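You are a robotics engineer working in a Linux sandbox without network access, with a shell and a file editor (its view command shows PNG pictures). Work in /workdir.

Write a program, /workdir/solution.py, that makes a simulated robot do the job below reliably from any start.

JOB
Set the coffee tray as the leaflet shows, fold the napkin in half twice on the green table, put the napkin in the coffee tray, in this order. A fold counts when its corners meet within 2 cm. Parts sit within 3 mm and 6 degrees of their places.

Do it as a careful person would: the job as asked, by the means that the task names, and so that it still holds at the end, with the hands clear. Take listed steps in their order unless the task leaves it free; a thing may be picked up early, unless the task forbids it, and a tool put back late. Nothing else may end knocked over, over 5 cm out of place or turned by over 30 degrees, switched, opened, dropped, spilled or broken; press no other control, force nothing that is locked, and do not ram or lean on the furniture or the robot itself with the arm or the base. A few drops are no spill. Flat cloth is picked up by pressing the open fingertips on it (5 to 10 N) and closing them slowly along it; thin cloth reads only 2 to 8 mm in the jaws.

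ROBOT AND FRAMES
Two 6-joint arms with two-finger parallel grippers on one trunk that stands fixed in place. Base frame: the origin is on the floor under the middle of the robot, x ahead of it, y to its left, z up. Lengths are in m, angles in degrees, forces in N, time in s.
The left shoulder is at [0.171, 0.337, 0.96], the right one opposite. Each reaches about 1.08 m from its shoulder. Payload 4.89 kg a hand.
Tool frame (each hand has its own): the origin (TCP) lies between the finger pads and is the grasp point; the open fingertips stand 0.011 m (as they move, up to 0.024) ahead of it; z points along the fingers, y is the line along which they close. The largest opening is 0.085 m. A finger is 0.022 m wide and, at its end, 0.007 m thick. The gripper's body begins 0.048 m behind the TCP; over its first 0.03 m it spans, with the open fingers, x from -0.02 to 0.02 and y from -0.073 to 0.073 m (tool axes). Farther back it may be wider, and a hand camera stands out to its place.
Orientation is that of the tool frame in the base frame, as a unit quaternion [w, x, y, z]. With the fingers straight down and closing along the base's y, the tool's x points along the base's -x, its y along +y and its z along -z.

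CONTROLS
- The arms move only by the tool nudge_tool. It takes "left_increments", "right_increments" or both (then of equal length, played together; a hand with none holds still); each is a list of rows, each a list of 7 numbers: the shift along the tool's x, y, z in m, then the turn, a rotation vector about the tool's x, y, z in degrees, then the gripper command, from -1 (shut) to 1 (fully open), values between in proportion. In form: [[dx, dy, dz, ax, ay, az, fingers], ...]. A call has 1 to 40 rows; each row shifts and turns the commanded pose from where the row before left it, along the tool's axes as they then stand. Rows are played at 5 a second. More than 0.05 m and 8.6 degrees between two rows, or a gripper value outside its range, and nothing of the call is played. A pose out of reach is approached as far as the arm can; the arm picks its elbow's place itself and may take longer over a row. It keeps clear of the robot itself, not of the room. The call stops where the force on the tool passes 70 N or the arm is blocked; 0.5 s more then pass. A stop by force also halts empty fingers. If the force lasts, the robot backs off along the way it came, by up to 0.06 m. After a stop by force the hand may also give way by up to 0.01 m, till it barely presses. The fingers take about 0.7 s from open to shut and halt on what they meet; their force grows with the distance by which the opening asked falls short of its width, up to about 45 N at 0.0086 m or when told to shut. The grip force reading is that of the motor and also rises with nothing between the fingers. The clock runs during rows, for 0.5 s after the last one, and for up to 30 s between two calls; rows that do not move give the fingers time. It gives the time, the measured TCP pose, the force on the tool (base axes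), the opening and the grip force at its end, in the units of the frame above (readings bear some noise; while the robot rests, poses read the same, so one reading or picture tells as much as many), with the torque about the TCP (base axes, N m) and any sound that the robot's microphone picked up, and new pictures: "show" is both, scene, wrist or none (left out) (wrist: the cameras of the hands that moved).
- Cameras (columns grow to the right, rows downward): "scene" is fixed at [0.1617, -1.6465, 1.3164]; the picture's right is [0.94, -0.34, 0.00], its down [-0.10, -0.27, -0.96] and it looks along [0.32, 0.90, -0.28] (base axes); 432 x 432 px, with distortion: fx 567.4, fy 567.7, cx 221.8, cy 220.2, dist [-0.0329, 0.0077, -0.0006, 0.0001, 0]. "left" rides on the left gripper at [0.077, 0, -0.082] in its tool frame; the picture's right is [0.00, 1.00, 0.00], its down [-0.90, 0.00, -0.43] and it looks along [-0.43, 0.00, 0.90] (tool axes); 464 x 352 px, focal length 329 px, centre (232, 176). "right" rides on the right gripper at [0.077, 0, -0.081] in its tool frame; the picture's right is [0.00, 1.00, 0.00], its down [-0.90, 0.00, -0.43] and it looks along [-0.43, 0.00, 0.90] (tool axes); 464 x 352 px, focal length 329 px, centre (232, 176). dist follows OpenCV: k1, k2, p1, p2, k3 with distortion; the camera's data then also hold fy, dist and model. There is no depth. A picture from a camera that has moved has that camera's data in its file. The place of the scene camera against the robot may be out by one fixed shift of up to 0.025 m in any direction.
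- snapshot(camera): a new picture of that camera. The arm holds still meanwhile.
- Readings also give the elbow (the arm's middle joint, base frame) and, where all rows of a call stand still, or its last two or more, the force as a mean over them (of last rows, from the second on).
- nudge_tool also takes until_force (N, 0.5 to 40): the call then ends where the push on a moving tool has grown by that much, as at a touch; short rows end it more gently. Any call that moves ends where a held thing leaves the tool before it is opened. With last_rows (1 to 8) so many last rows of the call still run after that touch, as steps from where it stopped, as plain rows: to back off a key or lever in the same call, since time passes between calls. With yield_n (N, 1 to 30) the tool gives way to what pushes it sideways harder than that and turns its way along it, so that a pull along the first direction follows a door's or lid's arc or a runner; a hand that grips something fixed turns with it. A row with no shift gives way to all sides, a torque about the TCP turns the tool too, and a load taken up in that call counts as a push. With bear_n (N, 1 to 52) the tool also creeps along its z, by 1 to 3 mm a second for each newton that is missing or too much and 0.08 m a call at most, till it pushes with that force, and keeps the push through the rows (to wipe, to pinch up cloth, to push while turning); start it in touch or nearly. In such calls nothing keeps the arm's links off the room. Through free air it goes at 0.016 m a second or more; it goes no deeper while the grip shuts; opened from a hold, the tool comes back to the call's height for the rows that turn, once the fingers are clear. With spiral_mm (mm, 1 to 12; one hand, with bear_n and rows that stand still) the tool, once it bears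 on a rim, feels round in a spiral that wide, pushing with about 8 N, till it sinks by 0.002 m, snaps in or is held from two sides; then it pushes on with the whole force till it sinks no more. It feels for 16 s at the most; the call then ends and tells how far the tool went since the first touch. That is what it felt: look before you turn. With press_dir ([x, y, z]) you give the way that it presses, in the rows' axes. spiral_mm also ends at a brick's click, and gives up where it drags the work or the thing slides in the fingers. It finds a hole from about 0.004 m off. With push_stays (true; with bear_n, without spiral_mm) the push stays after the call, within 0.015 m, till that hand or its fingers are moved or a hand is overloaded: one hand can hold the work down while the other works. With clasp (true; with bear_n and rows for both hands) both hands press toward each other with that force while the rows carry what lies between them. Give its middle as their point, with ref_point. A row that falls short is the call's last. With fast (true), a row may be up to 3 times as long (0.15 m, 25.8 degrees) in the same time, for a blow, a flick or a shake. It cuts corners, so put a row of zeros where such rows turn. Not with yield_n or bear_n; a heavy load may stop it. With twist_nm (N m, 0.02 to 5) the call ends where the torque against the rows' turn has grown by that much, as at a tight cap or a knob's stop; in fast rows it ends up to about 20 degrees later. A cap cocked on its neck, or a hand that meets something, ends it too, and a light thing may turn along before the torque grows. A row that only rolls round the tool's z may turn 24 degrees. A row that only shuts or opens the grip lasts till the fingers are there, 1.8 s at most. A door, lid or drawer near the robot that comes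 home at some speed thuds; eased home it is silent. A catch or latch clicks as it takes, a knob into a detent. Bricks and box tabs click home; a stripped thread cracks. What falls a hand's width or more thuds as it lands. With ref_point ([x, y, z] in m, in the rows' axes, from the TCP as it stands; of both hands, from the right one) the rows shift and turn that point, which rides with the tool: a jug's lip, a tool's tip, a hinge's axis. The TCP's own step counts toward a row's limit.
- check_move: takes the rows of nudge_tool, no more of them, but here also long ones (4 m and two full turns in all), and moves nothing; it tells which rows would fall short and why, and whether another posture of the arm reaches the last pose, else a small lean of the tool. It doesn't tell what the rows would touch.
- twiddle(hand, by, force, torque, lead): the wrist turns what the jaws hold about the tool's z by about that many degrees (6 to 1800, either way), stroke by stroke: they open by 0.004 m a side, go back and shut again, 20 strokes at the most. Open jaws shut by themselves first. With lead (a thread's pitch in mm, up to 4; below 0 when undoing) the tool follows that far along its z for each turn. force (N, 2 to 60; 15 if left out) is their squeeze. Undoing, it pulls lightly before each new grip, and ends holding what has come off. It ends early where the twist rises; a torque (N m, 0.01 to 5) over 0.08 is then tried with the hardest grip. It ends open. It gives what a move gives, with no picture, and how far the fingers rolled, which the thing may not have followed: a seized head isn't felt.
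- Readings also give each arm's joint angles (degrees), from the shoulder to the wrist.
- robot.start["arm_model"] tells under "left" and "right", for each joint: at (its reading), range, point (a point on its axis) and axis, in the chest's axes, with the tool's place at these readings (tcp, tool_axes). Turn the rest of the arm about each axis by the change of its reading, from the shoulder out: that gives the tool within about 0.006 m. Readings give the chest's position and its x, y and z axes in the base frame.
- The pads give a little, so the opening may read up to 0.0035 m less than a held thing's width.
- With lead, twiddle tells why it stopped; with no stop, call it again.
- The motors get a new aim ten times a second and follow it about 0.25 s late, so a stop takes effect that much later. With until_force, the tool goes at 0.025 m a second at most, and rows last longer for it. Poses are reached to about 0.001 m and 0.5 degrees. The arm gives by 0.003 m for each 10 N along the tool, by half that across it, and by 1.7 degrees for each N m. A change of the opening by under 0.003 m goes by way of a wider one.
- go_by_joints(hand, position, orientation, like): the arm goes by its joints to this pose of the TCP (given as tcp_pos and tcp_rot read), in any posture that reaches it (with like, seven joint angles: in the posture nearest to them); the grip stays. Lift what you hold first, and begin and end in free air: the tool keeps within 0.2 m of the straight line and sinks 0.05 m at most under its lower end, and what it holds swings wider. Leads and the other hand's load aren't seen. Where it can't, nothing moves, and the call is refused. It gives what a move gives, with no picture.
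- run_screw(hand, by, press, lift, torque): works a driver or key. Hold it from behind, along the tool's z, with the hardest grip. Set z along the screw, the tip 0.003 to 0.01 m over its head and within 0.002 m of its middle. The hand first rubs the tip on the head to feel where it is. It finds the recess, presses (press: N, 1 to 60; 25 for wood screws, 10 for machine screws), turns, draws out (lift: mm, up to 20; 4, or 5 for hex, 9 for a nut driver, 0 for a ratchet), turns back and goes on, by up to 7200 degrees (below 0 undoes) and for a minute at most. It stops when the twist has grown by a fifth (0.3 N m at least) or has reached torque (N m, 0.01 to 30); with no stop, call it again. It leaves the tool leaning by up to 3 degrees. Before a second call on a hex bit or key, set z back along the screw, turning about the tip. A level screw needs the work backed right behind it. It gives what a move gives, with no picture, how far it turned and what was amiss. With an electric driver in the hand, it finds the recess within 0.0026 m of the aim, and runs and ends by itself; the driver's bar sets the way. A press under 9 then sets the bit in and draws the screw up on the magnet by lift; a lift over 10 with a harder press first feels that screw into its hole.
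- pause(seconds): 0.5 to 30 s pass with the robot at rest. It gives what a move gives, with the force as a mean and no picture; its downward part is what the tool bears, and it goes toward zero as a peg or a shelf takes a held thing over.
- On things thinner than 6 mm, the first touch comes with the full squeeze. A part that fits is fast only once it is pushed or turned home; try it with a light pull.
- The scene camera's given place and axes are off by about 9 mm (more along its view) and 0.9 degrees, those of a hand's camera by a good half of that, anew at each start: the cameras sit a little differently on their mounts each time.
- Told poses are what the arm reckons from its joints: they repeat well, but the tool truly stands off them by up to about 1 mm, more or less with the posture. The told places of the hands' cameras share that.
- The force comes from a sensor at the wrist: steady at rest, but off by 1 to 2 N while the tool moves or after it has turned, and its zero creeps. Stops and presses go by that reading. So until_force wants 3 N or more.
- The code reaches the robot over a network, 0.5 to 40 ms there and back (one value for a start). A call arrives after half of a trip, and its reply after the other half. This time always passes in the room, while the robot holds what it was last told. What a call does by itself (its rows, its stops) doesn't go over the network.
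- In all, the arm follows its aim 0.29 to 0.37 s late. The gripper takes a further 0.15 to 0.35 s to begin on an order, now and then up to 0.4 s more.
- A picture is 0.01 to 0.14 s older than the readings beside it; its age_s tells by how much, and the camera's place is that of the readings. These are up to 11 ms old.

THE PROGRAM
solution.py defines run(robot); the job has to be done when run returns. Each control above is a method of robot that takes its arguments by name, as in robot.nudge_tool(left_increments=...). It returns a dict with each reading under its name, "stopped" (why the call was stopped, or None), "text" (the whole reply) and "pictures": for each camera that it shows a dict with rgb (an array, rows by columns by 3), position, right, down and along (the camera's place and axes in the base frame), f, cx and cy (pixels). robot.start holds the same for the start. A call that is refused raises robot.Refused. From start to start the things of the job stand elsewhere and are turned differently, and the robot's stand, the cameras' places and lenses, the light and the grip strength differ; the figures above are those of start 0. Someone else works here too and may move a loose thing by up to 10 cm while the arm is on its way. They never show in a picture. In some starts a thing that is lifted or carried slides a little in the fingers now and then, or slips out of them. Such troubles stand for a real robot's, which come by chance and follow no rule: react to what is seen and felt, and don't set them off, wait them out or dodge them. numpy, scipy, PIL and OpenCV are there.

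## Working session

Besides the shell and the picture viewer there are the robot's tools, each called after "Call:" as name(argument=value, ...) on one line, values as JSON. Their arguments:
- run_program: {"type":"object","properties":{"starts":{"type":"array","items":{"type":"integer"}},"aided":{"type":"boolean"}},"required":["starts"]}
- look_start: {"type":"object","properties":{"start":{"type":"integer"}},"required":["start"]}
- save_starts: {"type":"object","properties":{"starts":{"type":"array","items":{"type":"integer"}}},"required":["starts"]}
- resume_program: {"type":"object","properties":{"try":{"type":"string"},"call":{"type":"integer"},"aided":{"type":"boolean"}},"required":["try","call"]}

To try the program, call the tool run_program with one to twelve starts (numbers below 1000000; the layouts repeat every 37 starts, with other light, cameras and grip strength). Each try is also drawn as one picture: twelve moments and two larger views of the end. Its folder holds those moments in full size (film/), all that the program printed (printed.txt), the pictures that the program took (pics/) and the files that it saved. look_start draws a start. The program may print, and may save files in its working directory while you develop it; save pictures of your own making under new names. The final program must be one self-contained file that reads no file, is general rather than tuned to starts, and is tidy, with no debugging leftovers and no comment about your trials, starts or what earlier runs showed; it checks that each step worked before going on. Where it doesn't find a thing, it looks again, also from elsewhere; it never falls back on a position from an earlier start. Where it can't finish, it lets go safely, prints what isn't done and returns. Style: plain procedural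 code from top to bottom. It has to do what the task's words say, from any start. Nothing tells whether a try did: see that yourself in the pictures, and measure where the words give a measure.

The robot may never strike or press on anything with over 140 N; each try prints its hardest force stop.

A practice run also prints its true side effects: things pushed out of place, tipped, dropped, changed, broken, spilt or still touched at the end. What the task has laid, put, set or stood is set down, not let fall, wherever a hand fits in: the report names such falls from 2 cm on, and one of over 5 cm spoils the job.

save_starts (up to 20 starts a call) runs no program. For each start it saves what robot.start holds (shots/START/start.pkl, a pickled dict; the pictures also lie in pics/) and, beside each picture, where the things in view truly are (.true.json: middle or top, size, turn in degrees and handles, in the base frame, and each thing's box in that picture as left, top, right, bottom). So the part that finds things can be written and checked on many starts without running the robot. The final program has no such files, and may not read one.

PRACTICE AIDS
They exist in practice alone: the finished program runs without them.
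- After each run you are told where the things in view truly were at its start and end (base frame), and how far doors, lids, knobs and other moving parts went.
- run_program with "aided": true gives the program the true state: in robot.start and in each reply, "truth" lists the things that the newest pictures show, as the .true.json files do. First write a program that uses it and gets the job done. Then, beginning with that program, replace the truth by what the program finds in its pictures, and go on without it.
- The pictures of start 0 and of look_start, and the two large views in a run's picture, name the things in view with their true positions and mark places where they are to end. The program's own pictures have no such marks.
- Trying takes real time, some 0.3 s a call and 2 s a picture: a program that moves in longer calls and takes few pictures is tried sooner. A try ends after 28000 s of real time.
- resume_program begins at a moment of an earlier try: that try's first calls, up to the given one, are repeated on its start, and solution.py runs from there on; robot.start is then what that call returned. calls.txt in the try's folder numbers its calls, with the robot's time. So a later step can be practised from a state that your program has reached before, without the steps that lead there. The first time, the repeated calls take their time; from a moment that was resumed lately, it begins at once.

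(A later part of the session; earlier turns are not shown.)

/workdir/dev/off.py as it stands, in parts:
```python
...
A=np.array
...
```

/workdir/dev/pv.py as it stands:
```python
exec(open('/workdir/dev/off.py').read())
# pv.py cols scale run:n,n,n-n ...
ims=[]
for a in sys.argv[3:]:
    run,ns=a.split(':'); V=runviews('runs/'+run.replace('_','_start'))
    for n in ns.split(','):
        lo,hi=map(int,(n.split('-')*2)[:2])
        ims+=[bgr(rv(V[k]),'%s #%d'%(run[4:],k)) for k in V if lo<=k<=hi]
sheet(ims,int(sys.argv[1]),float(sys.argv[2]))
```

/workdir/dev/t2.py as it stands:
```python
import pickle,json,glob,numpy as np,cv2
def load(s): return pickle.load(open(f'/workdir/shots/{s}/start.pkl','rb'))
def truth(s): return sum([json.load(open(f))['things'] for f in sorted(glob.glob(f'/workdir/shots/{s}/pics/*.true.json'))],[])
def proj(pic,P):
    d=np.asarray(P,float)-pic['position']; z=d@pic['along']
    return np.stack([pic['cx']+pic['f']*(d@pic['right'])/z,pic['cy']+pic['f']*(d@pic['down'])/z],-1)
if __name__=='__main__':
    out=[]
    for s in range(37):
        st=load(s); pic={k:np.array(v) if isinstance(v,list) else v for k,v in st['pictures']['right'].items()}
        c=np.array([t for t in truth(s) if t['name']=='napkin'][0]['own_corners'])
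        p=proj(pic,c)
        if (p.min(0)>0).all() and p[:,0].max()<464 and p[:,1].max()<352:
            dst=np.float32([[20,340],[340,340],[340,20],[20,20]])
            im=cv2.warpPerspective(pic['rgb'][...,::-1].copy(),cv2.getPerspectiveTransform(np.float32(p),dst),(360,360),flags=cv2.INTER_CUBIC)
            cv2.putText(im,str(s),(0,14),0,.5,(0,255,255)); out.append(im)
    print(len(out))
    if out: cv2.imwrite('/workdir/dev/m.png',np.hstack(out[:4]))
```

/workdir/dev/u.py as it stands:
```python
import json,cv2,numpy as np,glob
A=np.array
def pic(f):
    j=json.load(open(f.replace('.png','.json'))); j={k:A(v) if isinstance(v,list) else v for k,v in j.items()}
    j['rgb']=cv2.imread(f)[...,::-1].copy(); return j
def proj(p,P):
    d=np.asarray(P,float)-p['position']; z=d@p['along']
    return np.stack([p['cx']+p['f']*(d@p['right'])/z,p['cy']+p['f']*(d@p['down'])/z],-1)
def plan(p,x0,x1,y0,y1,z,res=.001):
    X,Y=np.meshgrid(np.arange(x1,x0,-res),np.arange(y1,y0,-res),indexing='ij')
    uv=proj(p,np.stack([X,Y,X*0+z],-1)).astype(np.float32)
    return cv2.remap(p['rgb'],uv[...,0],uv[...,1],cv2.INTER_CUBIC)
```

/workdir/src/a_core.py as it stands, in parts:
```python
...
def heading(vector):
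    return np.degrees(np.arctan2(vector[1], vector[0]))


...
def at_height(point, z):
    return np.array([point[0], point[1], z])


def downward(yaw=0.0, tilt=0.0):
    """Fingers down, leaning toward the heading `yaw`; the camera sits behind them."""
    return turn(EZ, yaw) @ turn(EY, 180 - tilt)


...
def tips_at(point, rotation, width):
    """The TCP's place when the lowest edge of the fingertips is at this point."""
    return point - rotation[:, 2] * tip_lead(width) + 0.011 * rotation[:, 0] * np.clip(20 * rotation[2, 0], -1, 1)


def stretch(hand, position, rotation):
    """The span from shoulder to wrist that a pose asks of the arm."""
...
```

Call:
run_program(starts=[13,2,8,21,29,35], aided=true)

```text
start 13: the program ran to its end; ended at 111 s after 58 calls; force stops 0; side effects: none; picture: runs/027_start13/film.png
truly, at the start (base frame, m): coffee beaker middle [0.805, 0.554, 0.768], turned 17.0 degrees; coffee beaker middle [0.903, 0.3, 0.768], turned 43.0 degrees; coffee beaker middle [0.845, 0.413, 0.768], turned -146.0 degrees; sugar pot middle [0.923, 0.576, 0.763], turned -163.0 degrees; sugar pot lid middle [0.763, 0.245, 0.755], turned 52.0 degrees; milk carafe middle [0.99, 0.397, 0.783], turned -138.0 degrees; napkin middle [0.919, 0.057, 0.74], its own corners [[0.767, 0.219, 0.741], [0.758, -0.083, 0.741], [1.061, -0.098, 0.741], [1.071, 0.204, 0.741]], 100% lying open; green table top [1.035, 0.03, 0.74], turned -90.0 degrees; coffee tray top [0.891, -0.311, 0.746], turned -90.0 degrees; coffee tray middle [0.86, -0.28, 0.749], turned -90.0 degrees
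truly, at the end (base frame, m): coffee beaker middle [0.805, 0.554, 0.768], turned 17.0 degrees; coffee beaker middle [0.903, 0.3, 0.768], turned 43.0 degrees; coffee beaker middle [0.845, 0.413, 0.768], turned -146.0 degrees; sugar pot middle [0.923, 0.576, 0.763], turned -163.0 degrees; sugar pot lid middle [0.763, 0.245, 0.755], turned 52.0 degrees; milk carafe middle [0.99, 0.397, 0.783], turned -138.0 degrees; napkin middle [0.763, 0.056, 0.742], its own corners [[0.839, 0.216, 0.741], [0.829, -0.088, 0.741], [0.821, -0.103, 0.741], [0.837, 0.197, 0.742]], 51% lying open; green table top [1.035, 0.03, 0.74], turned -90.0 degrees; coffee tray middle [0.86, -0.28, 0.749], turned -90.0 degrees

start 2: the program ran to its end; ended at 214 s after 100 calls; force stops 0; side effects: none; picture: runs/027_start2/film.png
truly, at the start (base frame, m): coffee beaker middle [0.773, 0.38, 0.768], turned 50.0 degrees; coffee beaker middle [0.731, 0.297, 0.768], turned 147.0 degrees; coffee beaker middle [0.885, 0.443, 0.768], turned -74.0 degrees; sugar pot middle [0.983, 0.382, 0.763], turned -176.0 degrees; sugar pot lid middle [0.85, 0.247, 0.755], turned 75.0 degrees; milk carafe middle [0.776, 0.462, 0.783], turned -116.0 degrees; napkin middle [0.806, 0.041, 0.74], its own corners [[0.644, 0.192, 0.741], [0.655, -0.11, 0.741], [0.958, -0.105, 0.741], [0.947, 0.198, 0.741]], 100% lying open; green table top [0.985, 0.03, 0.74], turned -90.0 degrees; coffee tray top [0.841, -0.311, 0.746], turned -90.0 degrees; coffee tray middle [0.81, -0.28, 0.749], turned -90.0 degrees
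truly, at the end (base frame, m): coffee beaker middle [0.773, 0.38, 0.768], turned 50.0 degrees; coffee beaker middle [0.731, 0.297, 0.768], turned 147.0 degrees; coffee beaker middle [0.885, 0.443, 0.768], turned -74.0 degrees; sugar pot middle [0.983, 0.382, 0.763], turned -176.0 degrees; sugar pot lid middle [0.85, 0.247, 0.755], turned 75.0 degrees; milk carafe middle [0.776, 0.462, 0.783], turned -116.0 degrees; napkin middle [0.84, -0.33, 0.754], its own corners [[0.764, -0.394, 0.748], [0.77, -0.388, 0.747], [0.763, -0.392, 0.747], [0.763, -0.386, 0.748]], 26% lying open; green table top [0.985, 0.03, 0.74], turned -90.0 degrees; coffee tray top [0.842, -0.313, 0.746], turned -90.0 degrees; coffee tray middle [0.811, -0.282, 0.749], turned -90.0 degrees

start 8: the program ran to its end; ended at 158 s after 81 calls; force stops 0; side effects: none; picture: runs/027_start8/film.png
truly, at the start (base frame, m): coffee beaker middle [0.812, 0.334, 0.768], turned -34.0 degrees; coffee beaker middle [0.683, 0.328, 0.768], turned -173.0 degrees; coffee beaker middle [0.693, 0.544, 0.768], turned -128.0 degrees; sugar pot middle [0.693, 0.249, 0.763], turned -133.0 degrees; sugar pot lid middle [0.818, 0.474, 0.755], turned -40.0 degrees; milk carafe middle [0.743, 0.424, 0.783], turned -176.0 degrees; napkin middle [0.827, 0.038, 0.74], its own corners [[0.671, 0.195, 0.741], [0.67, -0.107, 0.741], [0.974, -0.113, 0.741], [0.974, 0.189, 0.741]], 100% lying open; green table top [0.985, 0.03, 0.74], turned -90.0 degrees; coffee tray top [0.841, -0.311, 0.746], turned -90.0 degrees; coffee tray middle [0.81, -0.28, 0.749], turned -90.0 degrees
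truly, at the end (base frame, m): coffee beaker middle [0.812, 0.334, 0.768], turned -34.0 degrees; coffee beaker middle [0.683, 0.328, 0.768], turned -173.0 degrees; sugar pot middle [0.693, 0.249, 0.763], turned -133.0 degrees; napkin middle [0.756, 0.06, 0.746], its own corners [[0.824, 0.118, 0.754], [0.814, 0.129, 0.741], [0.829, 0.138, 0.741], [0.824, 0.138, 0.743]], 28% lying open; green table top [0.985, 0.03, 0.74], turned -90.0 degrees; coffee tray top [0.841, -0.311, 0.746], turned -90.0 degrees; coffee tray middle [0.81, -0.28, 0.749], turned -90.0 degrees

start 21: the program ran to its end; ended at 210 s after 102 calls; force stops 0; side effects: none; picture: runs/027_start21/film.png
truly, at the start (base frame, m): coffee beaker middle [0.757, 0.416, 0.768], turned 123.0 degrees; coffee beaker middle [0.623, 0.264, 0.768], turned 176.0 degrees; coffee beaker middle [0.729, 0.527, 0.768], turned -159.0 degrees; sugar pot middle [0.875, 0.366, 0.763], turned 179.0 degrees; sugar pot lid middle [0.936, 0.513, 0.755], turned -81.0 degrees; milk carafe middle [0.766, 0.311, 0.783], turned 138.0 degrees; napkin middle [0.819, 0.059, 0.741], its own corners [[0.641, 0.19, 0.741], [0.688, -0.109, 0.741], [0.988, -0.066, 0.742], [0.942, 0.231, 0.741]], 100% lying open; green table top [0.935, 0.03, 0.74], turned -90.0 degrees; coffee tray top [0.791, -0.311, 0.746], turned -90.0 degrees; coffee tray middle [0.76, -0.28, 0.749], turned -90.0 degrees
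truly, at the end (base frame, m): coffee beaker middle [0.757, 0.416, 0.768], turned 123.0 degrees; coffee beaker middle [0.623, 0.264, 0.768], turned 176.0 degrees; sugar pot middle [0.875, 0.366, 0.763], turned 179.0 degrees; milk carafe middle [0.766, 0.311, 0.783], turned 138.0 degrees; napkin middle [0.787, -0.331, 0.756], its own corners [[0.725, -0.403, 0.747], [0.723, -0.392, 0.747], [0.718, -0.392, 0.747], [0.721, -0.391, 0.749]], 23% lying open; green table top [0.935, 0.03, 0.74], turned -90.0 degrees; coffee tray top [0.791, -0.312, 0.746], turned -90.0 degrees; coffee tray middle [0.76, -0.281, 0.749], turned -90.0 degrees

start 29: the program ran to its end; ended at 209 s after 100 calls; force stops 0; side effects: none; picture: runs/027_start29/film.png
truly, at the start (base frame, m): coffee beaker middle [0.778, 0.253, 0.768], turned -144.0 degrees; coffee beaker middle [0.691, 0.386, 0.768], turned 29.0 degrees; coffee beaker middle [0.883, 0.443, 0.768], turned 106.0 degrees; sugar pot middle [0.964, 0.294, 0.763], turned -72.0 degrees; sugar pot lid middle [0.706, 0.482, 0.755], turned 109.0 degrees; milk carafe middle [0.767, 0.361, 0.783], turned -93.0 degrees; napkin middle [0.816, 0.057, 0.74], its own corners [[0.65, 0.204, 0.741], [0.669, -0.098, 0.741], [0.972, -0.084, 0.741], [0.953, 0.218, 0.741]], 100% lying open; green table top [0.985, 0.03, 0.74], turned -90.0 degrees; coffee tray top [0.841, -0.311, 0.746], turned -90.0 degrees; coffee tray middle [0.81, -0.28, 0.749], turned -90.0 degrees
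truly, at the end (base frame, m): coffee beaker middle [0.778, 0.253, 0.768], turned -144.0 degrees; coffee beaker middle [0.691, 0.386, 0.768], turned 29.0 degrees; coffee beaker middle [0.883, 0.443, 0.768], turned 106.0 degrees; sugar pot middle [0.964, 0.294, 0.763], turned -72.0 degrees; sugar pot lid middle [0.706, 0.482, 0.755], turned 109.0 degrees; milk carafe middle [0.767, 0.361, 0.783], turned -93.0 degrees; napkin middle [0.839, -0.323, 0.753], its own corners [[0.771, -0.39, 0.748], [0.77, -0.382, 0.747], [0.767, -0.378, 0.747], [0.77, -0.385, 0.749]], 26% lying open; green table top [0.985, 0.03, 0.74], turned -90.0 degrees; coffee tray top [0.842, -0.313, 0.746], turned -90.0 degrees; coffee tray middle [0.811, -0.282, 0.749], turned -90.0 degrees

start 35: the program ran to its end; ended at 138 s after 68 calls; force stops 1, the hardest at 72 N; side effects: ct napkin is still touched; picture: runs/027_start35/film.png
truly, at the start (base frame, m): coffee beaker middle [0.846, 0.482, 0.768], turned 68.0 degrees; coffee beaker middle [0.655, 0.262, 0.768], turned 122.0 degrees; coffee beaker middle [0.671, 0.372, 0.768], turned -148.0 degrees; sugar pot middle [0.79, 0.296, 0.763], turned 24.0 degrees; sugar pot lid middle [0.885, 0.241, 0.755], turned 13.0 degrees; milk carafe middle [0.659, 0.518, 0.783], turned 39.0 degrees; napkin middle [0.83, 0.024, 0.74], its own corners [[0.653, 0.158, 0.741], [0.696, -0.141, 0.741], [0.997, -0.105, 0.741], [0.955, 0.194, 0.741]], 100% lying open; green table top [0.935, -0.02, 0.74], turned -90.0 degrees; coffee tray top [0.791, -0.361, 0.746], turned -90.0 degrees; coffee tray middle [0.76, -0.33, 0.749], turned -90.0 degrees
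truly, at the end (base frame, m): coffee beaker middle [0.846, 0.482, 0.768], turned 68.0 degrees; coffee beaker middle [0.655, 0.262, 0.768], turned 122.0 degrees; coffee beaker middle [0.671, 0.372, 0.768], turned -148.0 degrees; sugar pot middle [0.79, 0.296, 0.763], turned 24.0 degrees; sugar pot lid middle [0.885, 0.241, 0.755], turned 13.0 degrees; milk carafe middle [0.659, 0.518, 0.783], turned 39.0 degrees; napkin middle [0.696, 0.015, 0.741], its own corners [[0.54, 0.085, 0.736], [0.842, 0.086, 0.741], [0.846, 0.087, 0.741], [0.545, 0.082, 0.744]], 54% lying open; green table top [0.935, -0.02, 0.74], turned -90.0 degrees; coffee tray top [0.791, -0.361, 0.746], turned -90.0 degrees; coffee tray middle [0.76, -0.33, 0.749], turned -90.0 degrees
```

```bash
cd /workdir; for s in 13 2 8 21 29 35; do echo == $s; grep RES runs/027_start$s/log.txt | grep -v "bear\|pinch" | cut -c1-230; done; tail -12 runs/027_start35/log.txt | cut -c1-200
```

```text
== 13
RES cloth #33 ([[93, 223], [82, -80], [388, -96], [400, 208]], [304, 306, 305, 308]) true ([[94, 219, 1], [85, -83, 1], [388, -98, 1], [398, 204, 1]], 432, 0.743)
RES cloth #37 ([[999, 999], [83, -81], [388, -97], [999, 999]], [999, 305, 999, 999]) true ([[94, 219, 1], [85, -83, 1], [388, -98, 1], [398, 204, 1]], 432, 0.743)
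RES free [[8, 153, 59], [-13, -143, 58], [13, -167, 80], [10, 133, 63]] 
RES cloth #54 ([[20, 211], [32, -94], [152, -100], [167, 220]], [306, 120, 321, 147]) true ([[166, 216, 1], [156, -88, 1], [148, -103, 1], [164, 197, 2]], 320, 0.765)
RES cloth #56 ([[21, 211], [32, -94], [153, -100], [167, 220]], [306, 121, 321, 147]) true ([[166, 216, 1], [156, -88, 1], [148, -103, 1], [164, 197, 2]], 320, 0.765)
RES cloth #58 ([[20, 212], [32, -93], [152, -100], [167, 220]], [305, 121, 321, 147]) true ([[166, 216, 1], [156, -88, 1], [148, -103, 1], [164, 197, 2]], 320, 0.765)
RES ERR RuntimeError('the first fold did not come out even') ['File "solution.py", line 1322, in run', 'File "solution.py", line 1110, in first_fold']
== 2
RES cloth #33 ([[17, 192], [27, -112], [335, -108], [325, 198]], [304, 308, 306, 308]) true ([[18, 192, 1], [29, -110, 1], [332, -105, 1], [321, 198, 1]], 432, 0.743)
RES cloth #37 ([[999, 999], [28, -111], [334, -106], [999, 999]], [999, 306, 999, 999]) true ([[18, 192, 1], [29, -110, 1], [332, -105, 1], [321, 198, 1]], 432, 0.743)
RES free [[-15, 149, 59], [-5, -152, 78], [-3, -158, 77], [9, 142, 61]] 
RES cloth #54 ([[69, 191], [66, -116], [200, -119], [216, 193]], [307, 133, 313, 147]) true ([[208, 193, 1], [194, -109, 1], [197, -116, 1], [213, 186, 2]], 309, 0.76)
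RES cloth #61 ([[5, 133], [5, -15], [279, -8], [275, 126]], [148, 274, 134, 271]) true ([[-31, 128, -17], [265, 123, 1], [273, 126, 1], [-27, 132, -10]], 305, 0.76)
RES at edge [2.8, -2.5, 0.0] -0.1
RES clamp [0.0029, 0.0026] [[-0.9, 2.3, -2.6], [-0.4, 0.3, 13.5]]
RES cloth #69 ([[110, 130], [110, -11], [213, -14], [207, 130]], [141, 103, 145, 97]) true ([[27, 127, 168], [201, 125, 1], [206, 129, 2], [28, 125, 163]], 244, 0.908)
RES apex held 0.027188311021638323 end 0.7919787437974583 aside -0.00018325571004191004 pitch 15
RES cloth #76 ([[55, 138], [74, -24], [217, -23], [208, 129]], [163, 142, 152, 154]) true ([[203, 130, 3], [201, 125, 1], [206, 128, 1], [205, 126, 3]], 6, 0.779)
RES cloth #83 ([[5, 79], [5, -74], [117, -73], [128, 70]], [153, 112, 143, 123]) true ([[-25, 81, -7], [-17, 78, -7], [-19, 83, -8], [-19, 82, -5]], 9, 0.77)
RES at edge [-0.2, -10.2, 0.0] -2.2
RES clamp [0.0035] [[4.9, 2.6, 6.3]]
RES hang #91 [[-78, 58, 257], [-72, 58, 237], [-77, 56, 235], [-79, 65, 251]] 22 1.005 
RES laid #94 [[-77, -73, 31], [-58, -80, 1], [-70, -78, 1], [-78, -70, 18]] 36 0.778 
RES in tray #100 [[-79, -79, 2], [-73, -73, 1], [-80, -77, 1], [-80, -71, 2]] 9 0.773 
== 8
RES cloth #33 ([[44, 198], [43, -105], [349, -113], [352, 192]], [304, 307, 305, 308]) true ([[45, 195, 1], [44, -107, 1], [348, -113, 1], [348, 189, 1]], 432, 0.743)
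RES cloth #37 ([[999, 999], [43, -105], [349, -112], [999, 999]], [999, 306, 999, 999]) true ([[45, 195, 1], [44, -107, 1], [348, -113, 1], [348, 189, 1]], 432, 0.743)
RES free [[3, 161, 77], [-4, -140, 61], [-3, -152, 59], [16, 140, 81]] 
RES cloth #54 ([[66, 195], [69, -113], [215, -111], [213, 196]], [308, 146, 307, 147]) true ([[195, 203, 1], [203, -98, 1], [213, -111, 1], [210, 190, 1]], 315, 0.759)
RES cloth #62 ([[5, 144], [5, -13], [281, -13], [276, 139]], [157, 277, 152, 272]) true ([[-32, 121, -24], [261, 128, 1], [274, 137, 1], [-26, 138, -5]], 307, 0.759)
RES at edge [4.9, 0.4, 0.0] -0.5
RES clamp [0.0021, 0.0029] [[-10.4, 5.1, 6.1], [3.2, 2.7, 9.6]]
RES cloth #70 ([[110, 144], [114, 3], [218, -34], [203, 142]], [141, 111, 177, 93]) true ([[29, 120, 163], [189, 133, 1], [203, 143, 1], [29, 135, 159]], 239, 0.905)
RES apex held 0.02514554110397693 end 0.7897271678371008 aside 0.0006700821405955211 pitch 15
RES cloth #77 ([[56, 153], [65, -27], [217, -10], [207, 141]], [181, 153, 151, 152]) true ([[198, 118, 14], [188, 129, 1], [203, 138, 1], [198, 138, 3]], 24, 0.774)
RES cloth #79 ([[56, 153], [64, -27], [215, -9], [206, 141]], [180, 152, 151, 151]) true ([[198, 118, 14], [188, 129, 1], [203, 138, 1], [198, 138, 3]], 24, 0.774)
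RES cloth #81 ([[55, 153], [64, -26], [214, -9], [206, 141]], [180, 151, 150, 151]) true ([[198, 118, 14], [188, 129, 1], [203, 138, 1], [198, 138, 3]], 24, 0.774)
RES ERR RuntimeError('the second fold did not come out even') ['File "solution.py", line 1322, in run', 'File "solution.py", line 1214, in second_fold']
== 21
RES cloth #33 ([[65, 190], [111, -110], [417, -68], [369, 232]], [303, 309, 303, 307]) true ([[66, 190, 1], [113, -109, 1], [413, -66, 2], [367, 231, 1]], 431, 0.748)
RES cloth #37 ([[63, 190], [999, 999], [999, 999], [366, 231]], [999, 999, 999, 306]) true ([[66, 190, 1], [113, -109, 1], [413, -66, 2], [367, 231, 1]], 431, 0.748)
RES free [[2, 157, 59], [1, -146, 56], [6, -151, 58], [8, 149, 63]] 
RES cloth #54 ([[82, 209], [78, -96], [233, -92], [229, 219]], [305, 155, 311, 147]) true ([[227, 219, 1], [230, -84, 1], [231, -90, 1], [226, 211, 2]], 309, 0.759)
RES cloth #61 ([[999, 999], [999, 999], [275, -17], [273, 138]], [999, 999, 155, 999]) true ([[-32, 133, -19], [265, 137, 1], [271, 137, 1], [-27, 132, -12]], 304, 0.76)
RES cloth #63 ([[4, 135], [4, -12], [275, -17], [273, 138]], [147, 271, 155, 269]) true ([[-32, 133, -19], [265, 137, 1], [271, 137, 1], [-27, 132, -12]], 304, 0.76)
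RES at edge [0.1, -1.8, 0.0] -0.3
RES clamp [0.0029, 0.0024] [[1.3, -2.0, 5.6], [1.6, -0.8, 7.8]]
RES cloth #71 ([[110, 138], [110, 7], [215, -13], [210, 141]], [131, 107, 154, 100]) true ([[28, 131, 166], [203, 138, 1], [207, 139, 1], [30, 130, 160]], 244, 0.906)
RES apex held 0.02993587850497159 end 0.7408415162072359 aside 0.008805095554313715 pitch 15
RES cloth #78 ([[58, 151], [71, -8], [215, -14], [211, 146]], [159, 144, 160, 153]) true ([[205, 145, 2], [205, 138, 1], [210, 138, 2], [206, 142, 2]], 9, 0.772)
RES cloth #85 ([[5, 84], [5, -70], [117, -65], [132, 83]], [154, 112, 149, 128]) true ([[-25, 81, -7], [-16, 81, -10], [-16, 86, -9], [-22, 81, -7]], 10, 0.77)
RES at edge [2.1, -4.8, 0.0] 0.5
RES clamp [0.004] [[3.6, 0.3, 9.0]]
RES hang #93 [[-69, 58, 265], [-39, 39, 218], [-73, 51, 233], [-72, 55, 249]] 59 1.011 
RES laid #96 [[-55, -60, 53], [-62, -79, 1], [-69, -75, 1], [-73, -70, 26]] 56 0.799 
RES in tray #102 [[-67, -90, 1], [-69, -79, 1], [-74, -79, 1], [-71, -78, 3]] 13 0.774 
== 29
RES cloth #33 ([[22, 208], [41, -95], [347, -82], [330, 221]], [304, 306, 304, 308]) true ([[25, 204, 1], [44, -98, 1], [347, -84, 1], [328, 218, 1]], 432, 0.743)
RES cloth #37 ([[999, 999], [43, -95], [348, -82], [999, 999]], [999, 306, 999, 999]) true ([[25, 204, 1], [44, -98, 1], [347, -84, 1], [328, 218, 1]], 432, 0.743)
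RES free [[2, 151, 58], [-18, -150, 57], [-14, -154, 57], [5, 145, 61]] 
RES cloth #54 ([[69, 209], [63, -97], [217, -93], [216, 218]], [307, 154, 310, 147]) true ([[213, 214, 1], [214, -88, 1], [217, -94, 1], [213, 209, 2]], 308, 0.759)
RES cloth #61 ([[5, 140], [5, -7], [279, -13], [275, 143]], [147, 275, 156, 270]) true ([[-31, 134, -14], [268, 138, 1], [273, 140, 2], [-27, 134, -7]], 304, 0.759)
RES at edge [2.8, 0.5, 0.0] -0.3
RES clamp [0.0026, 0.0029] [[0.3, -0.9, 2.5], [3.1, -3.5, 7.8]]
RES cloth #69 ([[110, 138], [110, 6], [214, -17], [209, 142]], [132, 107, 159, 99]) true ([[28, 133, 169], [203, 138, 1], [207, 140, 2], [29, 133, 162]], 245, 0.909)
RES apex held 0.027160207820434934 end 0.7927563414304482 aside 0.004570104690589713 pitch 10
RES cloth #76 ([[55, 151], [75, -9], [216, -11], [209, 145]], [162, 141, 156, 154]) true ([[204, 142, 3], [203, 138, 1], [208, 140, 2], [205, 138, 3]], 5, 0.78)
RES cloth #83 ([[5, 89], [5, -65], [115, -62], [132, 87]], [154, 110, 150, 128]) true ([[-22, 84, -5], [-16, 83, -8], [-18, 88, -8], [-18, 85, -4]], 7, 0.769)
RES at edge [1.2, -3.1, 0.0] 0.2
RES clamp [0.0032] [[3.4, -1.0, 6.5]]
RES hang #91 [[-71, 63, 258], [-70, 62, 245], [-76, 61, 245], [-73, 64, 250]] 14 1.004 
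RES laid #94 [[-71, -67, 33], [-66, -71, 21], [-76, -66, 19], [-73, -67, 23]] 15 0.779 
RES in tray #100 [[-71, -79, 2], [-72, -71, 1], [-75, -67, 1], [-72, -74, 3]] 13 0.771 
== 35
RES cloth #33 ([[73, 159], [116, -141], [420, -104], [377, 196]], [303, 306, 303, 306]) true ([[76, 158, 1], [119, -141, 1], [420, -105, 1], [378, 194, 1]], 433, 0.744)
RES cloth #37 ([[76, 158], [999, 999], [999, 999], [378, 194]], [999, 999, 999, 305]) true ([[76, 158, 1], [119, -141, 1], [420, -105, 1], [378, 194, 1]], 433, 0.744)
RES free [[1, 154, 58], [-1, -149, 57], [2, -153, 57], [15, 148, 64]] 
RES cloth #54 ([[80, 174], [76, -130], [231, -126], [227, 184]], [305, 155, 310, 147]) true ([[227, 182, 1], [230, -120, 1], [231, -126, 1], [226, 175, 2]], 308, 0.759)
RES cloth #61 ([[999, 999], [999, 999], [276, -64], [271, 90]], [999, 999, 154, 999]) true ([[-34, 83, -13], [266, 88, 1], [271, 89, 1], [-28, 83, -7]], 305, 0.759)
RES cloth #63 ([[5, 86], [5, -61], [275, -64], [271, 90]], [147, 271, 155, 266]) true ([[-34, 83, -13], [266, 88, 1], [271, 89, 1], [-28, 83, -7]], 305, 0.759)
RES at edge [-0.8, -1.0, 0.0] 0.1
RES ERR RuntimeError('a move with the napkin was cut short: stopped in row 14 (left hand): the force on the tool passed its limit at 72 N (the readings are from after the stop); the commanded pose is now the measured one') ['File 
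RES cloth #63 ([[5, 86], [5, -61], [275, -64], [271, 90]], [147, 271, 155, 266]) true ([[-34, 83, -13], [266, 88, 1], [271, 89, 1], [-28, 83, -7]], 305, 0.759)
RES at edge [-0.8, -1.0, 0.0] 0.1
  #64 127.0 left [0.5178 0.0672 0.8603] -> [0.5191, 0.067, 0.8618] [0.1, -0.1, -1.6] 0.0803 0.1 
  #65 131.1 right [ 0.5178 -0.0457  0.8603] -> [0.5172, -0.0461, 0.8602] [-0.2, -2.1, 0.6] 0.081 0.0 
  #66 132.8 left [0.5178 0.0672 0.7443] -> [0.5179, 0.0672, 0.7445] [-0.7, 0.0, -1.2] 0.0803 0.0 
  #66 132.8 right [ 0.5178 -0.0457  0.7443] -> [0.5183, -0.0459, 0.744] [-0.2, -2.2, 0.8] 0.081 0.0 
  #67 134.6 left [0.5828 0.0672 0.7443] -> [0.5831, 0.0669, 0.7442] [-0.7, -0.4, -2.4] 0.0803 0.0 
  #67 134.6 right [ 0.5828 -0.0457  0.7443] -> [0.583, -0.0457, 0.7442] [-0.4, -1.4, 0.3] 0.081 0.1 
  #68 137.9 left [0.5573 0.0703 0.7562] -> [0.5671, 0.0695, 0.7384] [-2.7, 5.0, -21.8] 0.0377 30.3 
  #68 137.9 right [ 0.5573 -0.0489  0.7562] -> [0.5666, -0.0483, 0.7389] [-2.7, -4.5, -19.8] 0.0377 29.9 
  stopped stopped in row 14 (left hand): the force on the tool passed its limit at 72 N (the readings are from after the
RES ERR RuntimeError('a move with the napkin was cut short: stopped in row 14 (left hand): the force on the tool passed its limit at 72 N (the readings are from after the stop); the commanded pose is 
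```

```bash
cd /workdir; for s in 13 2 8 21 29 35; do echo == $s; sed -n '/#37 /,/RES free/p' runs/027_start$s/log.txt | grep -v "cloth\|picture" | cut -c1-150 | head -11; done;  python dev/pv.py 3 1.3 027_13:54 027_2:54 027_8:54
```

```text
== 13
  #38 60.7 left [0.9195 0.2005 0.7637] -> [0.9195, 0.2009, 0.7631] [-1.3, 0.2, 5.1] 0.06 0.0 
  #38 60.7 right [ 0.9094 -0.0699  0.7664] -> [0.9091, -0.0696, 0.7664] [0.6, 0.9, 0.1] 0.0608 0.2 
  #39 62.9 left [0.9195 0.2007 0.7635] -> [0.9193, 0.2006, 0.76] [-1.6, -0.3, 8.3] 0.0604 0.3 {'bear_n': 9.1}
  #39 62.9 right [ 0.9093 -0.0698  0.7664] -> [0.9105, -0.0663, 0.7609] [-0.3, -1.2, 9.2] 0.0619 3.5 {'bear_n': 9.1}
  #40 71.7 left [0.9193 0.2006 0.76  ] -> [0.9197, 0.2008, 0.7656] [-1.9, 0.7, 9.9] 0.0019 19.8 {'bear_n': 9.1}
  #40 71.7 right [ 0.9105 -0.0663  0.7609] -> [0.911, -0.0673, 0.7668] [2.4, 1.4, 10.3] 0.0072 7.6 {'bear_n': 9.1}
  #41 73.1 left [0.9197 0.2008 0.7681] -> [0.9194, 0.2008, 0.7661] [-0.9, 0.5, 4.5] 0.0019 19.5 
  #41 73.1 right [ 0.911  -0.0673  0.7693] -> [0.9101, -0.0673, 0.7669] [2.3, 1.4, 7.7] 0.0072 7.5 
  #42 75.5 left [0.9194 0.2008 0.7781] -> [0.9188, 0.2003, 0.7772] [-1.7, -0.6, 4.9] 0.0019 19.5 
  #42 75.5 right [ 0.9101 -0.0673  0.7789] -> [0.9089, -0.0668, 0.7741] [0.7, 1.8, -0.1] 0.0019 20.3 
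RES pinch [0.0019, 0.0019]
== 2
  #38 58.1 left [0.7973 0.1801 0.7637] -> [0.798, 0.1802, 0.763] [-1.6, -3.4, 5.9] 0.0602 0.0 
  #38 58.1 right [ 0.8067 -0.0948  0.7637] -> [0.8064, -0.0951, 0.7638] [2.8, -0.6, 0.3] 0.0605 0.1 
  #39 60.4 left [0.7975 0.1801 0.7635] -> [0.7975, 0.18, 0.7604] [-1.5, -2.9, 7.6] 0.0605 0.4 {'bear_n': 9.7}
  #39 60.4 right [ 0.8066 -0.0949  0.7637] -> [0.8065, -0.095, 0.7579] [2.1, -0.6, 9.4] 0.0688 6.1 {'bear_n': 9.7}
  #40 70.8 left [0.7975 0.18   0.7604] -> [0.7975, 0.1799, 0.7657] [-1.5, -3.1, 9.5] 0.0019 31.8 {'bear_n': 9.7}
  #40 70.8 right [ 0.8065 -0.095   0.7579] -> [0.8068, -0.0946, 0.7656] [2.7, 0.0, 9.6] 0.0032 5.8 {'bear_n': 9.7}
  #41 72.3 left [0.7975 0.1799 0.7682] -> [0.7974, 0.1798, 0.7659] [-1.6, -3.7, 6.1] 0.0019 31.8 
  #41 72.3 right [ 0.8068 -0.0946  0.7681] -> [0.8067, -0.0946, 0.7657] [3.6, 0.4, 6.2] 0.0032 5.9 
  #42 74.2 left [0.7974 0.1798 0.7779] -> [0.7974, 0.1801, 0.7776] [-2.2, -3.8, 5.5] 0.0019 31.6 
  #42 74.2 right [ 0.8067 -0.0946  0.7777] -> [0.8062, -0.0952, 0.7753] [3.0, 0.3, -0.2] 0.0032 6.7 
RES pinch [0.0019, 0.0032]
== 8
  #38 61.2 left [0.8234 0.1801 0.7637] -> [0.8215, 0.1804, 0.764] [5.9, -5.6, -3.0] 0.0604 0.2 
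  #38 61.2 right [ 0.8216 -0.0941  0.7637] -> [0.8222, -0.0945, 0.7638] [1.4, -2.5, -2.9] 0.0604 0.0 
  #39 63.9 left [0.8215 0.1804 0.764 ] -> [0.8215, 0.18, 0.7603] [5.4, -5.4, 5.2] 0.0593 2.6 {'bear_n': 4.2}
  #39 63.9 right [ 0.8218 -0.0942  0.7637] -> [0.8221, -0.0942, 0.7599] [1.5, -2.7, 5.2] 0.0608 1.2 {'bear_n': 4.2}
  #40 70.1 left [0.8215 0.18   0.7603] -> [0.8225, 0.1798, 0.7653] [3.7, -5.0, 5.0] 0.0025 19.5 {'bear_n': 4.2}
  #40 70.1 right [ 0.8221 -0.0942  0.7599] -> [0.8225, -0.0936, 0.7655] [1.1, -2.1, 3.3] 0.0021 19.4 {'bear_n': 4.2}
  #41 71.5 left [0.8225 0.1798 0.7678] -> [0.8223, 0.1798, 0.7654] [5.0, -5.4, -0.5] 0.0025 19.6 
  #41 71.5 right [ 0.8225 -0.0936  0.768 ] -> [0.8225, -0.0935, 0.7655] [2.1, -2.2, 0.0] 0.0021 20.0 
  #42 73.3 left [0.8223 0.1798 0.7774] -> [0.8216, 0.1802, 0.7765] [5.4, -5.8, -3.5] 0.0025 19.4 
  #42 73.3 right [ 0.8225 -0.0935  0.7775] -> [0.8226, -0.0936, 0.7763] [2.1, -2.5, -3.1] 0.0021 19.6 
RES pinch [0.0025, 0.0021]
== 21
  #38 61.3 left [0.7943 0.196  0.7637] -> [0.7941, 0.195, 0.7635] [-3.1, 2.9, 3.9] 0.0605 0.0 
  #38 61.3 right [ 0.8365 -0.0741  0.7637] -> [0.8368, -0.0736, 0.7636] [0.5, 0.7, 0.9] 0.0605 0.1 
  #39 63.0 left [0.7942 0.1957 0.7636] -> [0.7938, 0.1951, 0.7599] [-3.0, 3.8, 7.4] 0.0605 1.1 {'bear_n': 9.1}
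  #39 63.0 right [ 0.8366 -0.0739  0.7637] -> [0.837, -0.0732, 0.7608] [0.8, -0.1, 8.1] 0.0607 1.0 {'bear_n': 9.1}
  #40 68.3 left [0.7938 0.1951 0.7599] -> [0.7943, 0.1952, 0.7651] [-3.7, 3.9, 9.3] 0.002 35.3 {'bear_n': 9.1}
  #40 68.3 right [ 0.837  -0.0732  0.7608] -> [0.837, -0.0733, 0.7664] [-1.5, -0.7, 9.0] 0.002 34.6 {'bear_n': 9.1}
  #41 69.8 left [0.7943 0.1952 0.7676] -> [0.7943, 0.1952, 0.7654] [-2.9, 3.8, 4.3] 0.002 34.5 
  #41 69.8 right [ 0.837  -0.0733  0.7689] -> [0.837, -0.0734, 0.7665] [0.2, 0.4, 4.1] 0.002 35.0 
  #42 71.7 left [0.7943 0.1952 0.7774] -> [0.794, 0.1949, 0.777] [-2.5, 3.1, 3.3] 0.002 34.3 
  #42 71.7 right [ 0.837  -0.0734  0.7785] -> [0.8367, -0.0737, 0.776] [0.3, 0.3, 0.0] 0.002 34.6 
RES pinch [0.002, 0.002]
== 29
  #38 59.3 left [0.8022 0.1996 0.7637] -> [0.8025, 0.1996, 0.764] [0.4, 1.2, 2.9] 0.0605 0.1 
  #38 59.3 right [ 0.8183 -0.0738  0.7637] -> [0.8189, -0.0738, 0.7631] [-2.0, 3.5, 0.4] 0.0605 0.1 
  #39 61.0 left [0.8023 0.1996 0.7638] -> [0.8024, 0.1997, 0.7602] [0.4, 1.3, 6.1] 0.0605 0.6 {'bear_n': 8.2}
  #39 61.0 right [ 0.8185 -0.0738  0.7635] -> [0.8193, -0.0733, 0.76] [-2.6, 1.5, 8.1] 0.0608 0.8 {'bear_n': 8.2}
  #40 70.3 left [0.8024 0.1997 0.7602] -> [0.8026, 0.1995, 0.7655] [0.4, 1.5, 8.0] 0.0019 37.4 {'bear_n': 8.2}
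  #40 70.3 right [ 0.8193 -0.0733  0.76  ] -> [0.8191, -0.0733, 0.7654] [-1.0, 3.5, 8.3] 0.0038 5.1 {'bear_n': 8.2}
  #41 71.7 left [0.8026 0.1995 0.768 ] -> [0.8026, 0.1994, 0.7656] [0.6, 1.6, 5.1] 0.0019 38.0 
  #41 71.7 right [ 0.8191 -0.0733  0.7679] -> [0.8188, -0.0731, 0.7654] [-1.5, 2.1, 3.5] 0.0019 38.0 
  #42 73.6 left [0.8026 0.1994 0.7776] -> [0.8023, 0.1996, 0.7763] [0.7, 1.1, 2.3] 0.0019 38.5 
  #42 73.6 right [ 0.8188 -0.0731  0.7774] -> [0.8188, -0.0733, 0.7756] [-1.8, 3.6, -0.2] 0.0019 38.3 
RES pinch [0.0019, 0.0019]
== 35
  #38 60.9 left [0.8042 0.163  0.7637] -> [0.8043, 0.1631, 0.7639] [1.1, -0.2, 0.9] 0.0603 0.0 
  #38 60.9 right [ 0.8424 -0.1076  0.7637] -> [0.843, -0.1071, 0.7633] [-2.4, 1.9, 1.2] 0.0599 0.0 
  #39 62.6 left [0.8043 0.163  0.7638] -> [0.8047, 0.1628, 0.76] [0.2, 1.1, 7.6] 0.0607 1.0 {'bear_n': 7.9}
  #39 62.6 right [ 0.8426 -0.1074  0.7636] -> [0.8433, -0.1073, 0.7606] [-3.4, 1.5, 7.6] 0.0603 1.0 {'bear_n': 7.9}
  #40 73.1 left [0.8047 0.1628 0.76  ] -> [0.8053, 0.1625, 0.7656] [1.7, -0.5, 7.8] 0.0052 4.2 {'bear_n': 7.9}
  #40 73.1 right [ 0.8433 -0.1073  0.7606] -> [0.8435, -0.1075, 0.7659] [-0.8, 2.7, 7.8] 0.0019 29.7 {'bear_n': 7.9}
  #41 75.2 left [0.8053 0.1625 0.7681] -> [0.8048, 0.1626, 0.7656] [0.3, 0.2, 4.3] 0.0019 29.0 
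  #41 75.2 right [ 0.8435 -0.1075  0.7684] -> [0.8431, -0.1072, 0.766] [-1.1, 1.6, 4.5] 0.0019 30.1 
  #42 77.1 left [0.8048 0.1626 0.7776] -> [0.8043, 0.1623, 0.7757] [0.9, -0.3, 0.3] 0.0019 29.8 
  #42 77.1 right [ 0.8431 -0.1072  0.778 ] -> [0.8426, -0.1077, 0.7761] [-1.9, 2.2, 0.3] 0.0019 30.0 
RES pinch [0.0019, 0.0019]
```

View /workdir/dev/m.png

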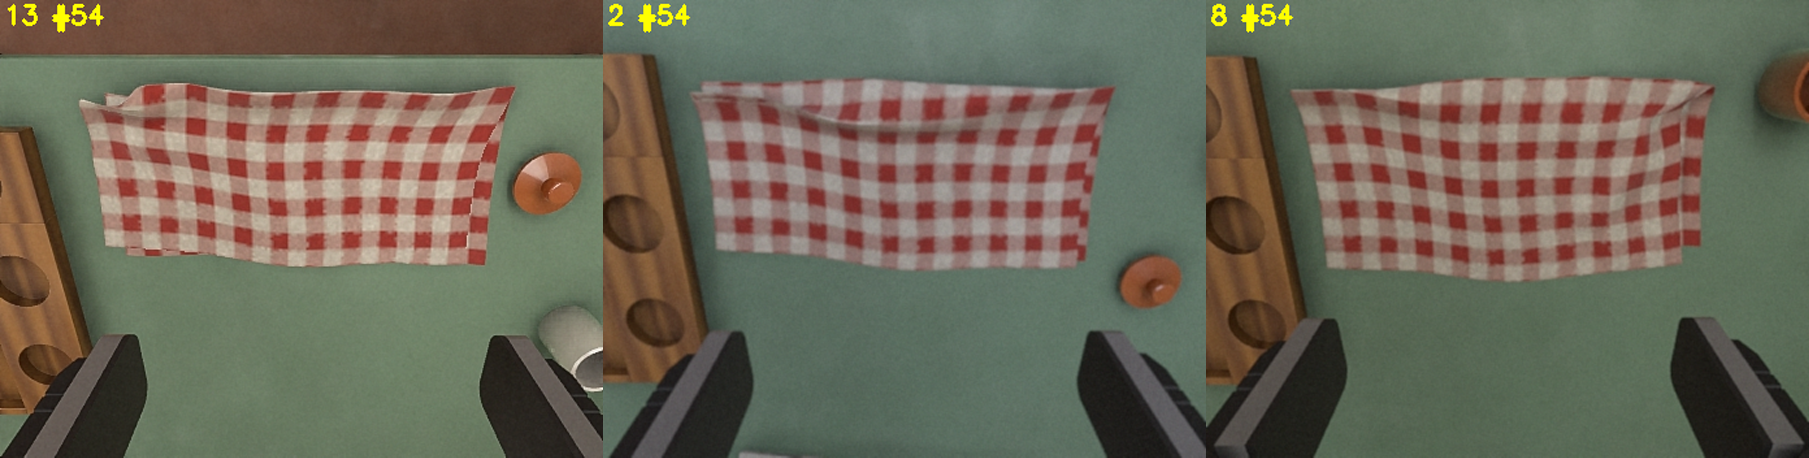

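```bash
cd /workdir; cat > dev/t23.py <<'EOF'
exec(open('/workdir/dev/off.py').read())
for s in range(37):
    T={}
    for f in glob.glob('shots/%d/**/*.true.json'%s,recursive=True):
        d=json.load(open(f)); d=d if isinstance(d,list) else d.get('things',d)
        for t in d: T.setdefault(t['name'],t) if t['name']!='coffee tray' or 'centre' in t else 0
    c=A(T['napkin']['own_corners']); L=c[[0,3]].mean(0); R=c[[1,2]].mean(0)
    st=[round(max(stretch(h,tips_at(at_height(p,z),downward(),0.04),downward()) for z in (.74,.93)),3) for h,p in(('left',L-[0,.015,0]),('right',R+[0,.015,0]))]
    print(s,T['coffee tray']['centre'][:2],c.mean(0)[:2].round(3),round(heading(L-R)-90),st)
EOF
python dev/t23.py
```

```text
0 [0.76, -0.38] [ 0.826 -0.039] 10 [np.float64(0.735), np.float64(0.756)]
1 [0.81, -0.38] [ 0.82  -0.055] 5 [np.float64(0.747), np.float64(0.734)]
2 [0.81, -0.28] [0.801 0.044] 2 [np.float64(0.702), np.float64(0.742)]
3 [0.76, -0.43] [ 0.817 -0.108] 4 [np.float64(0.77), np.float64(0.714)]
4 [0.76, -0.28] [0.763 0.041] 5 [np.float64(0.663), np.float64(0.714)]
5 [0.76, -0.28] [0.8   0.061] -3 [np.float64(0.709), np.float64(0.737)]
6 [0.76, -0.33] [ 0.753 -0.015] 1 [np.float64(0.681), np.float64(0.676)]
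7 [0.81, -0.33] [ 0.832 -0.015] 1 [np.float64(0.751), np.float64(0.748)]
8 [0.81, -0.28] [0.822 0.041] 0 [np.float64(0.728), np.float64(0.755)]
9 [0.76, -0.33] [0.781 0.007] 3 [np.float64(0.695), np.float64(0.712)]
10 [0.76, -0.43] [ 0.781 -0.093] 3 [np.float64(0.735), np.float64(0.682)]
11 [0.76, -0.28] [0.741 0.033] 2 [np.float64(0.652), np.float64(0.685)]
12 [0.76, -0.38] [ 0.759 -0.061] 1 [np.float64(0.705), np.float64(0.668)]
13 [0.86, -0.28] [0.914 0.06 ] -2 [np.float64(0.812), np.float64(0.84)]
14 [0.76, -0.43] [ 0.767 -0.099] 2 [np.float64(0.726), np.float64(0.667)]
15 [0.76, -0.33] [0.76  0.021] 1 [np.float64(0.676), np.float64(0.694)]
16 [0.76, -0.43] [ 0.76  -0.094] -7 [np.float64(0.739), np.float64(0.638)]
17 [0.76, -0.23] [0.782 0.09 ] 1 [np.float64(0.675), np.float64(0.743)]
18 [0.76, -0.33] [ 0.774 -0.006] 4 [np.float64(0.691), np.float64(0.704)]
19 [0.76, -0.43] [ 0.811 -0.115] 2 [np.float64(0.772), np.float64(0.703)]
20 [0.76, -0.28] [0.784 0.032] 2 [np.float64(0.69), np.float64(0.722)]
21 [0.76, -0.28] [0.815 0.062] 9 [np.float64(0.694), np.float64(0.778)]
22 [0.76, -0.33] [ 0.835 -0.002] -4 [np.float64(0.762), np.float64(0.742)]
23 [0.76, -0.33] [0.781 0.007] 3 [np.float64(0.695), np.float64(0.712)]
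24 [0.76, -0.43] [ 0.761 -0.102] 5 [np.float64(0.717), np.float64(0.667)]
25 [0.76, -0.43] [ 0.785 -0.112] 1 [np.float64(0.75), np.float64(0.678)]
26 [0.76, -0.43] [ 0.776 -0.112] 2 [np.float64(0.74), np.float64(0.672)]
27 [0.76, -0.33] [0.754 0.017] 4 [np.float64(0.664), np.float64(0.695)]
28 [0.76, -0.33] [ 0.797 -0.004] 0 [np.float64(0.718), np.float64(0.717)]
29 [0.81, -0.28] [0.811 0.06 ] 4 [np.float64(0.703), np.float64(0.761)]
30 [0.76, -0.38] [ 0.755 -0.057] 3 [np.float64(0.695), np.float64(0.67)]
31 [0.76, -0.23] [0.814 0.104] -2 [np.float64(0.71), np.float64(0.768)]
32 [0.76, -0.43] [ 0.785 -0.108] 5 [np.float64(0.74), np.float64(0.687)]
33 [0.76, -0.33] [ 0.774 -0.009] 5 [np.float64(0.689), np.float64(0.706)]
34 [0.76, -0.33] [ 0.8   -0.013] 4 [np.float64(0.716), np.float64(0.725)]
35 [0.76, -0.33] [0.825 0.027] 8 [np.float64(0.716), np.float64(0.772)]
36 [0.76, -0.33] [ 0.8   -0.001] 5 [np.float64(0.709), np.float64(0.732)]
```

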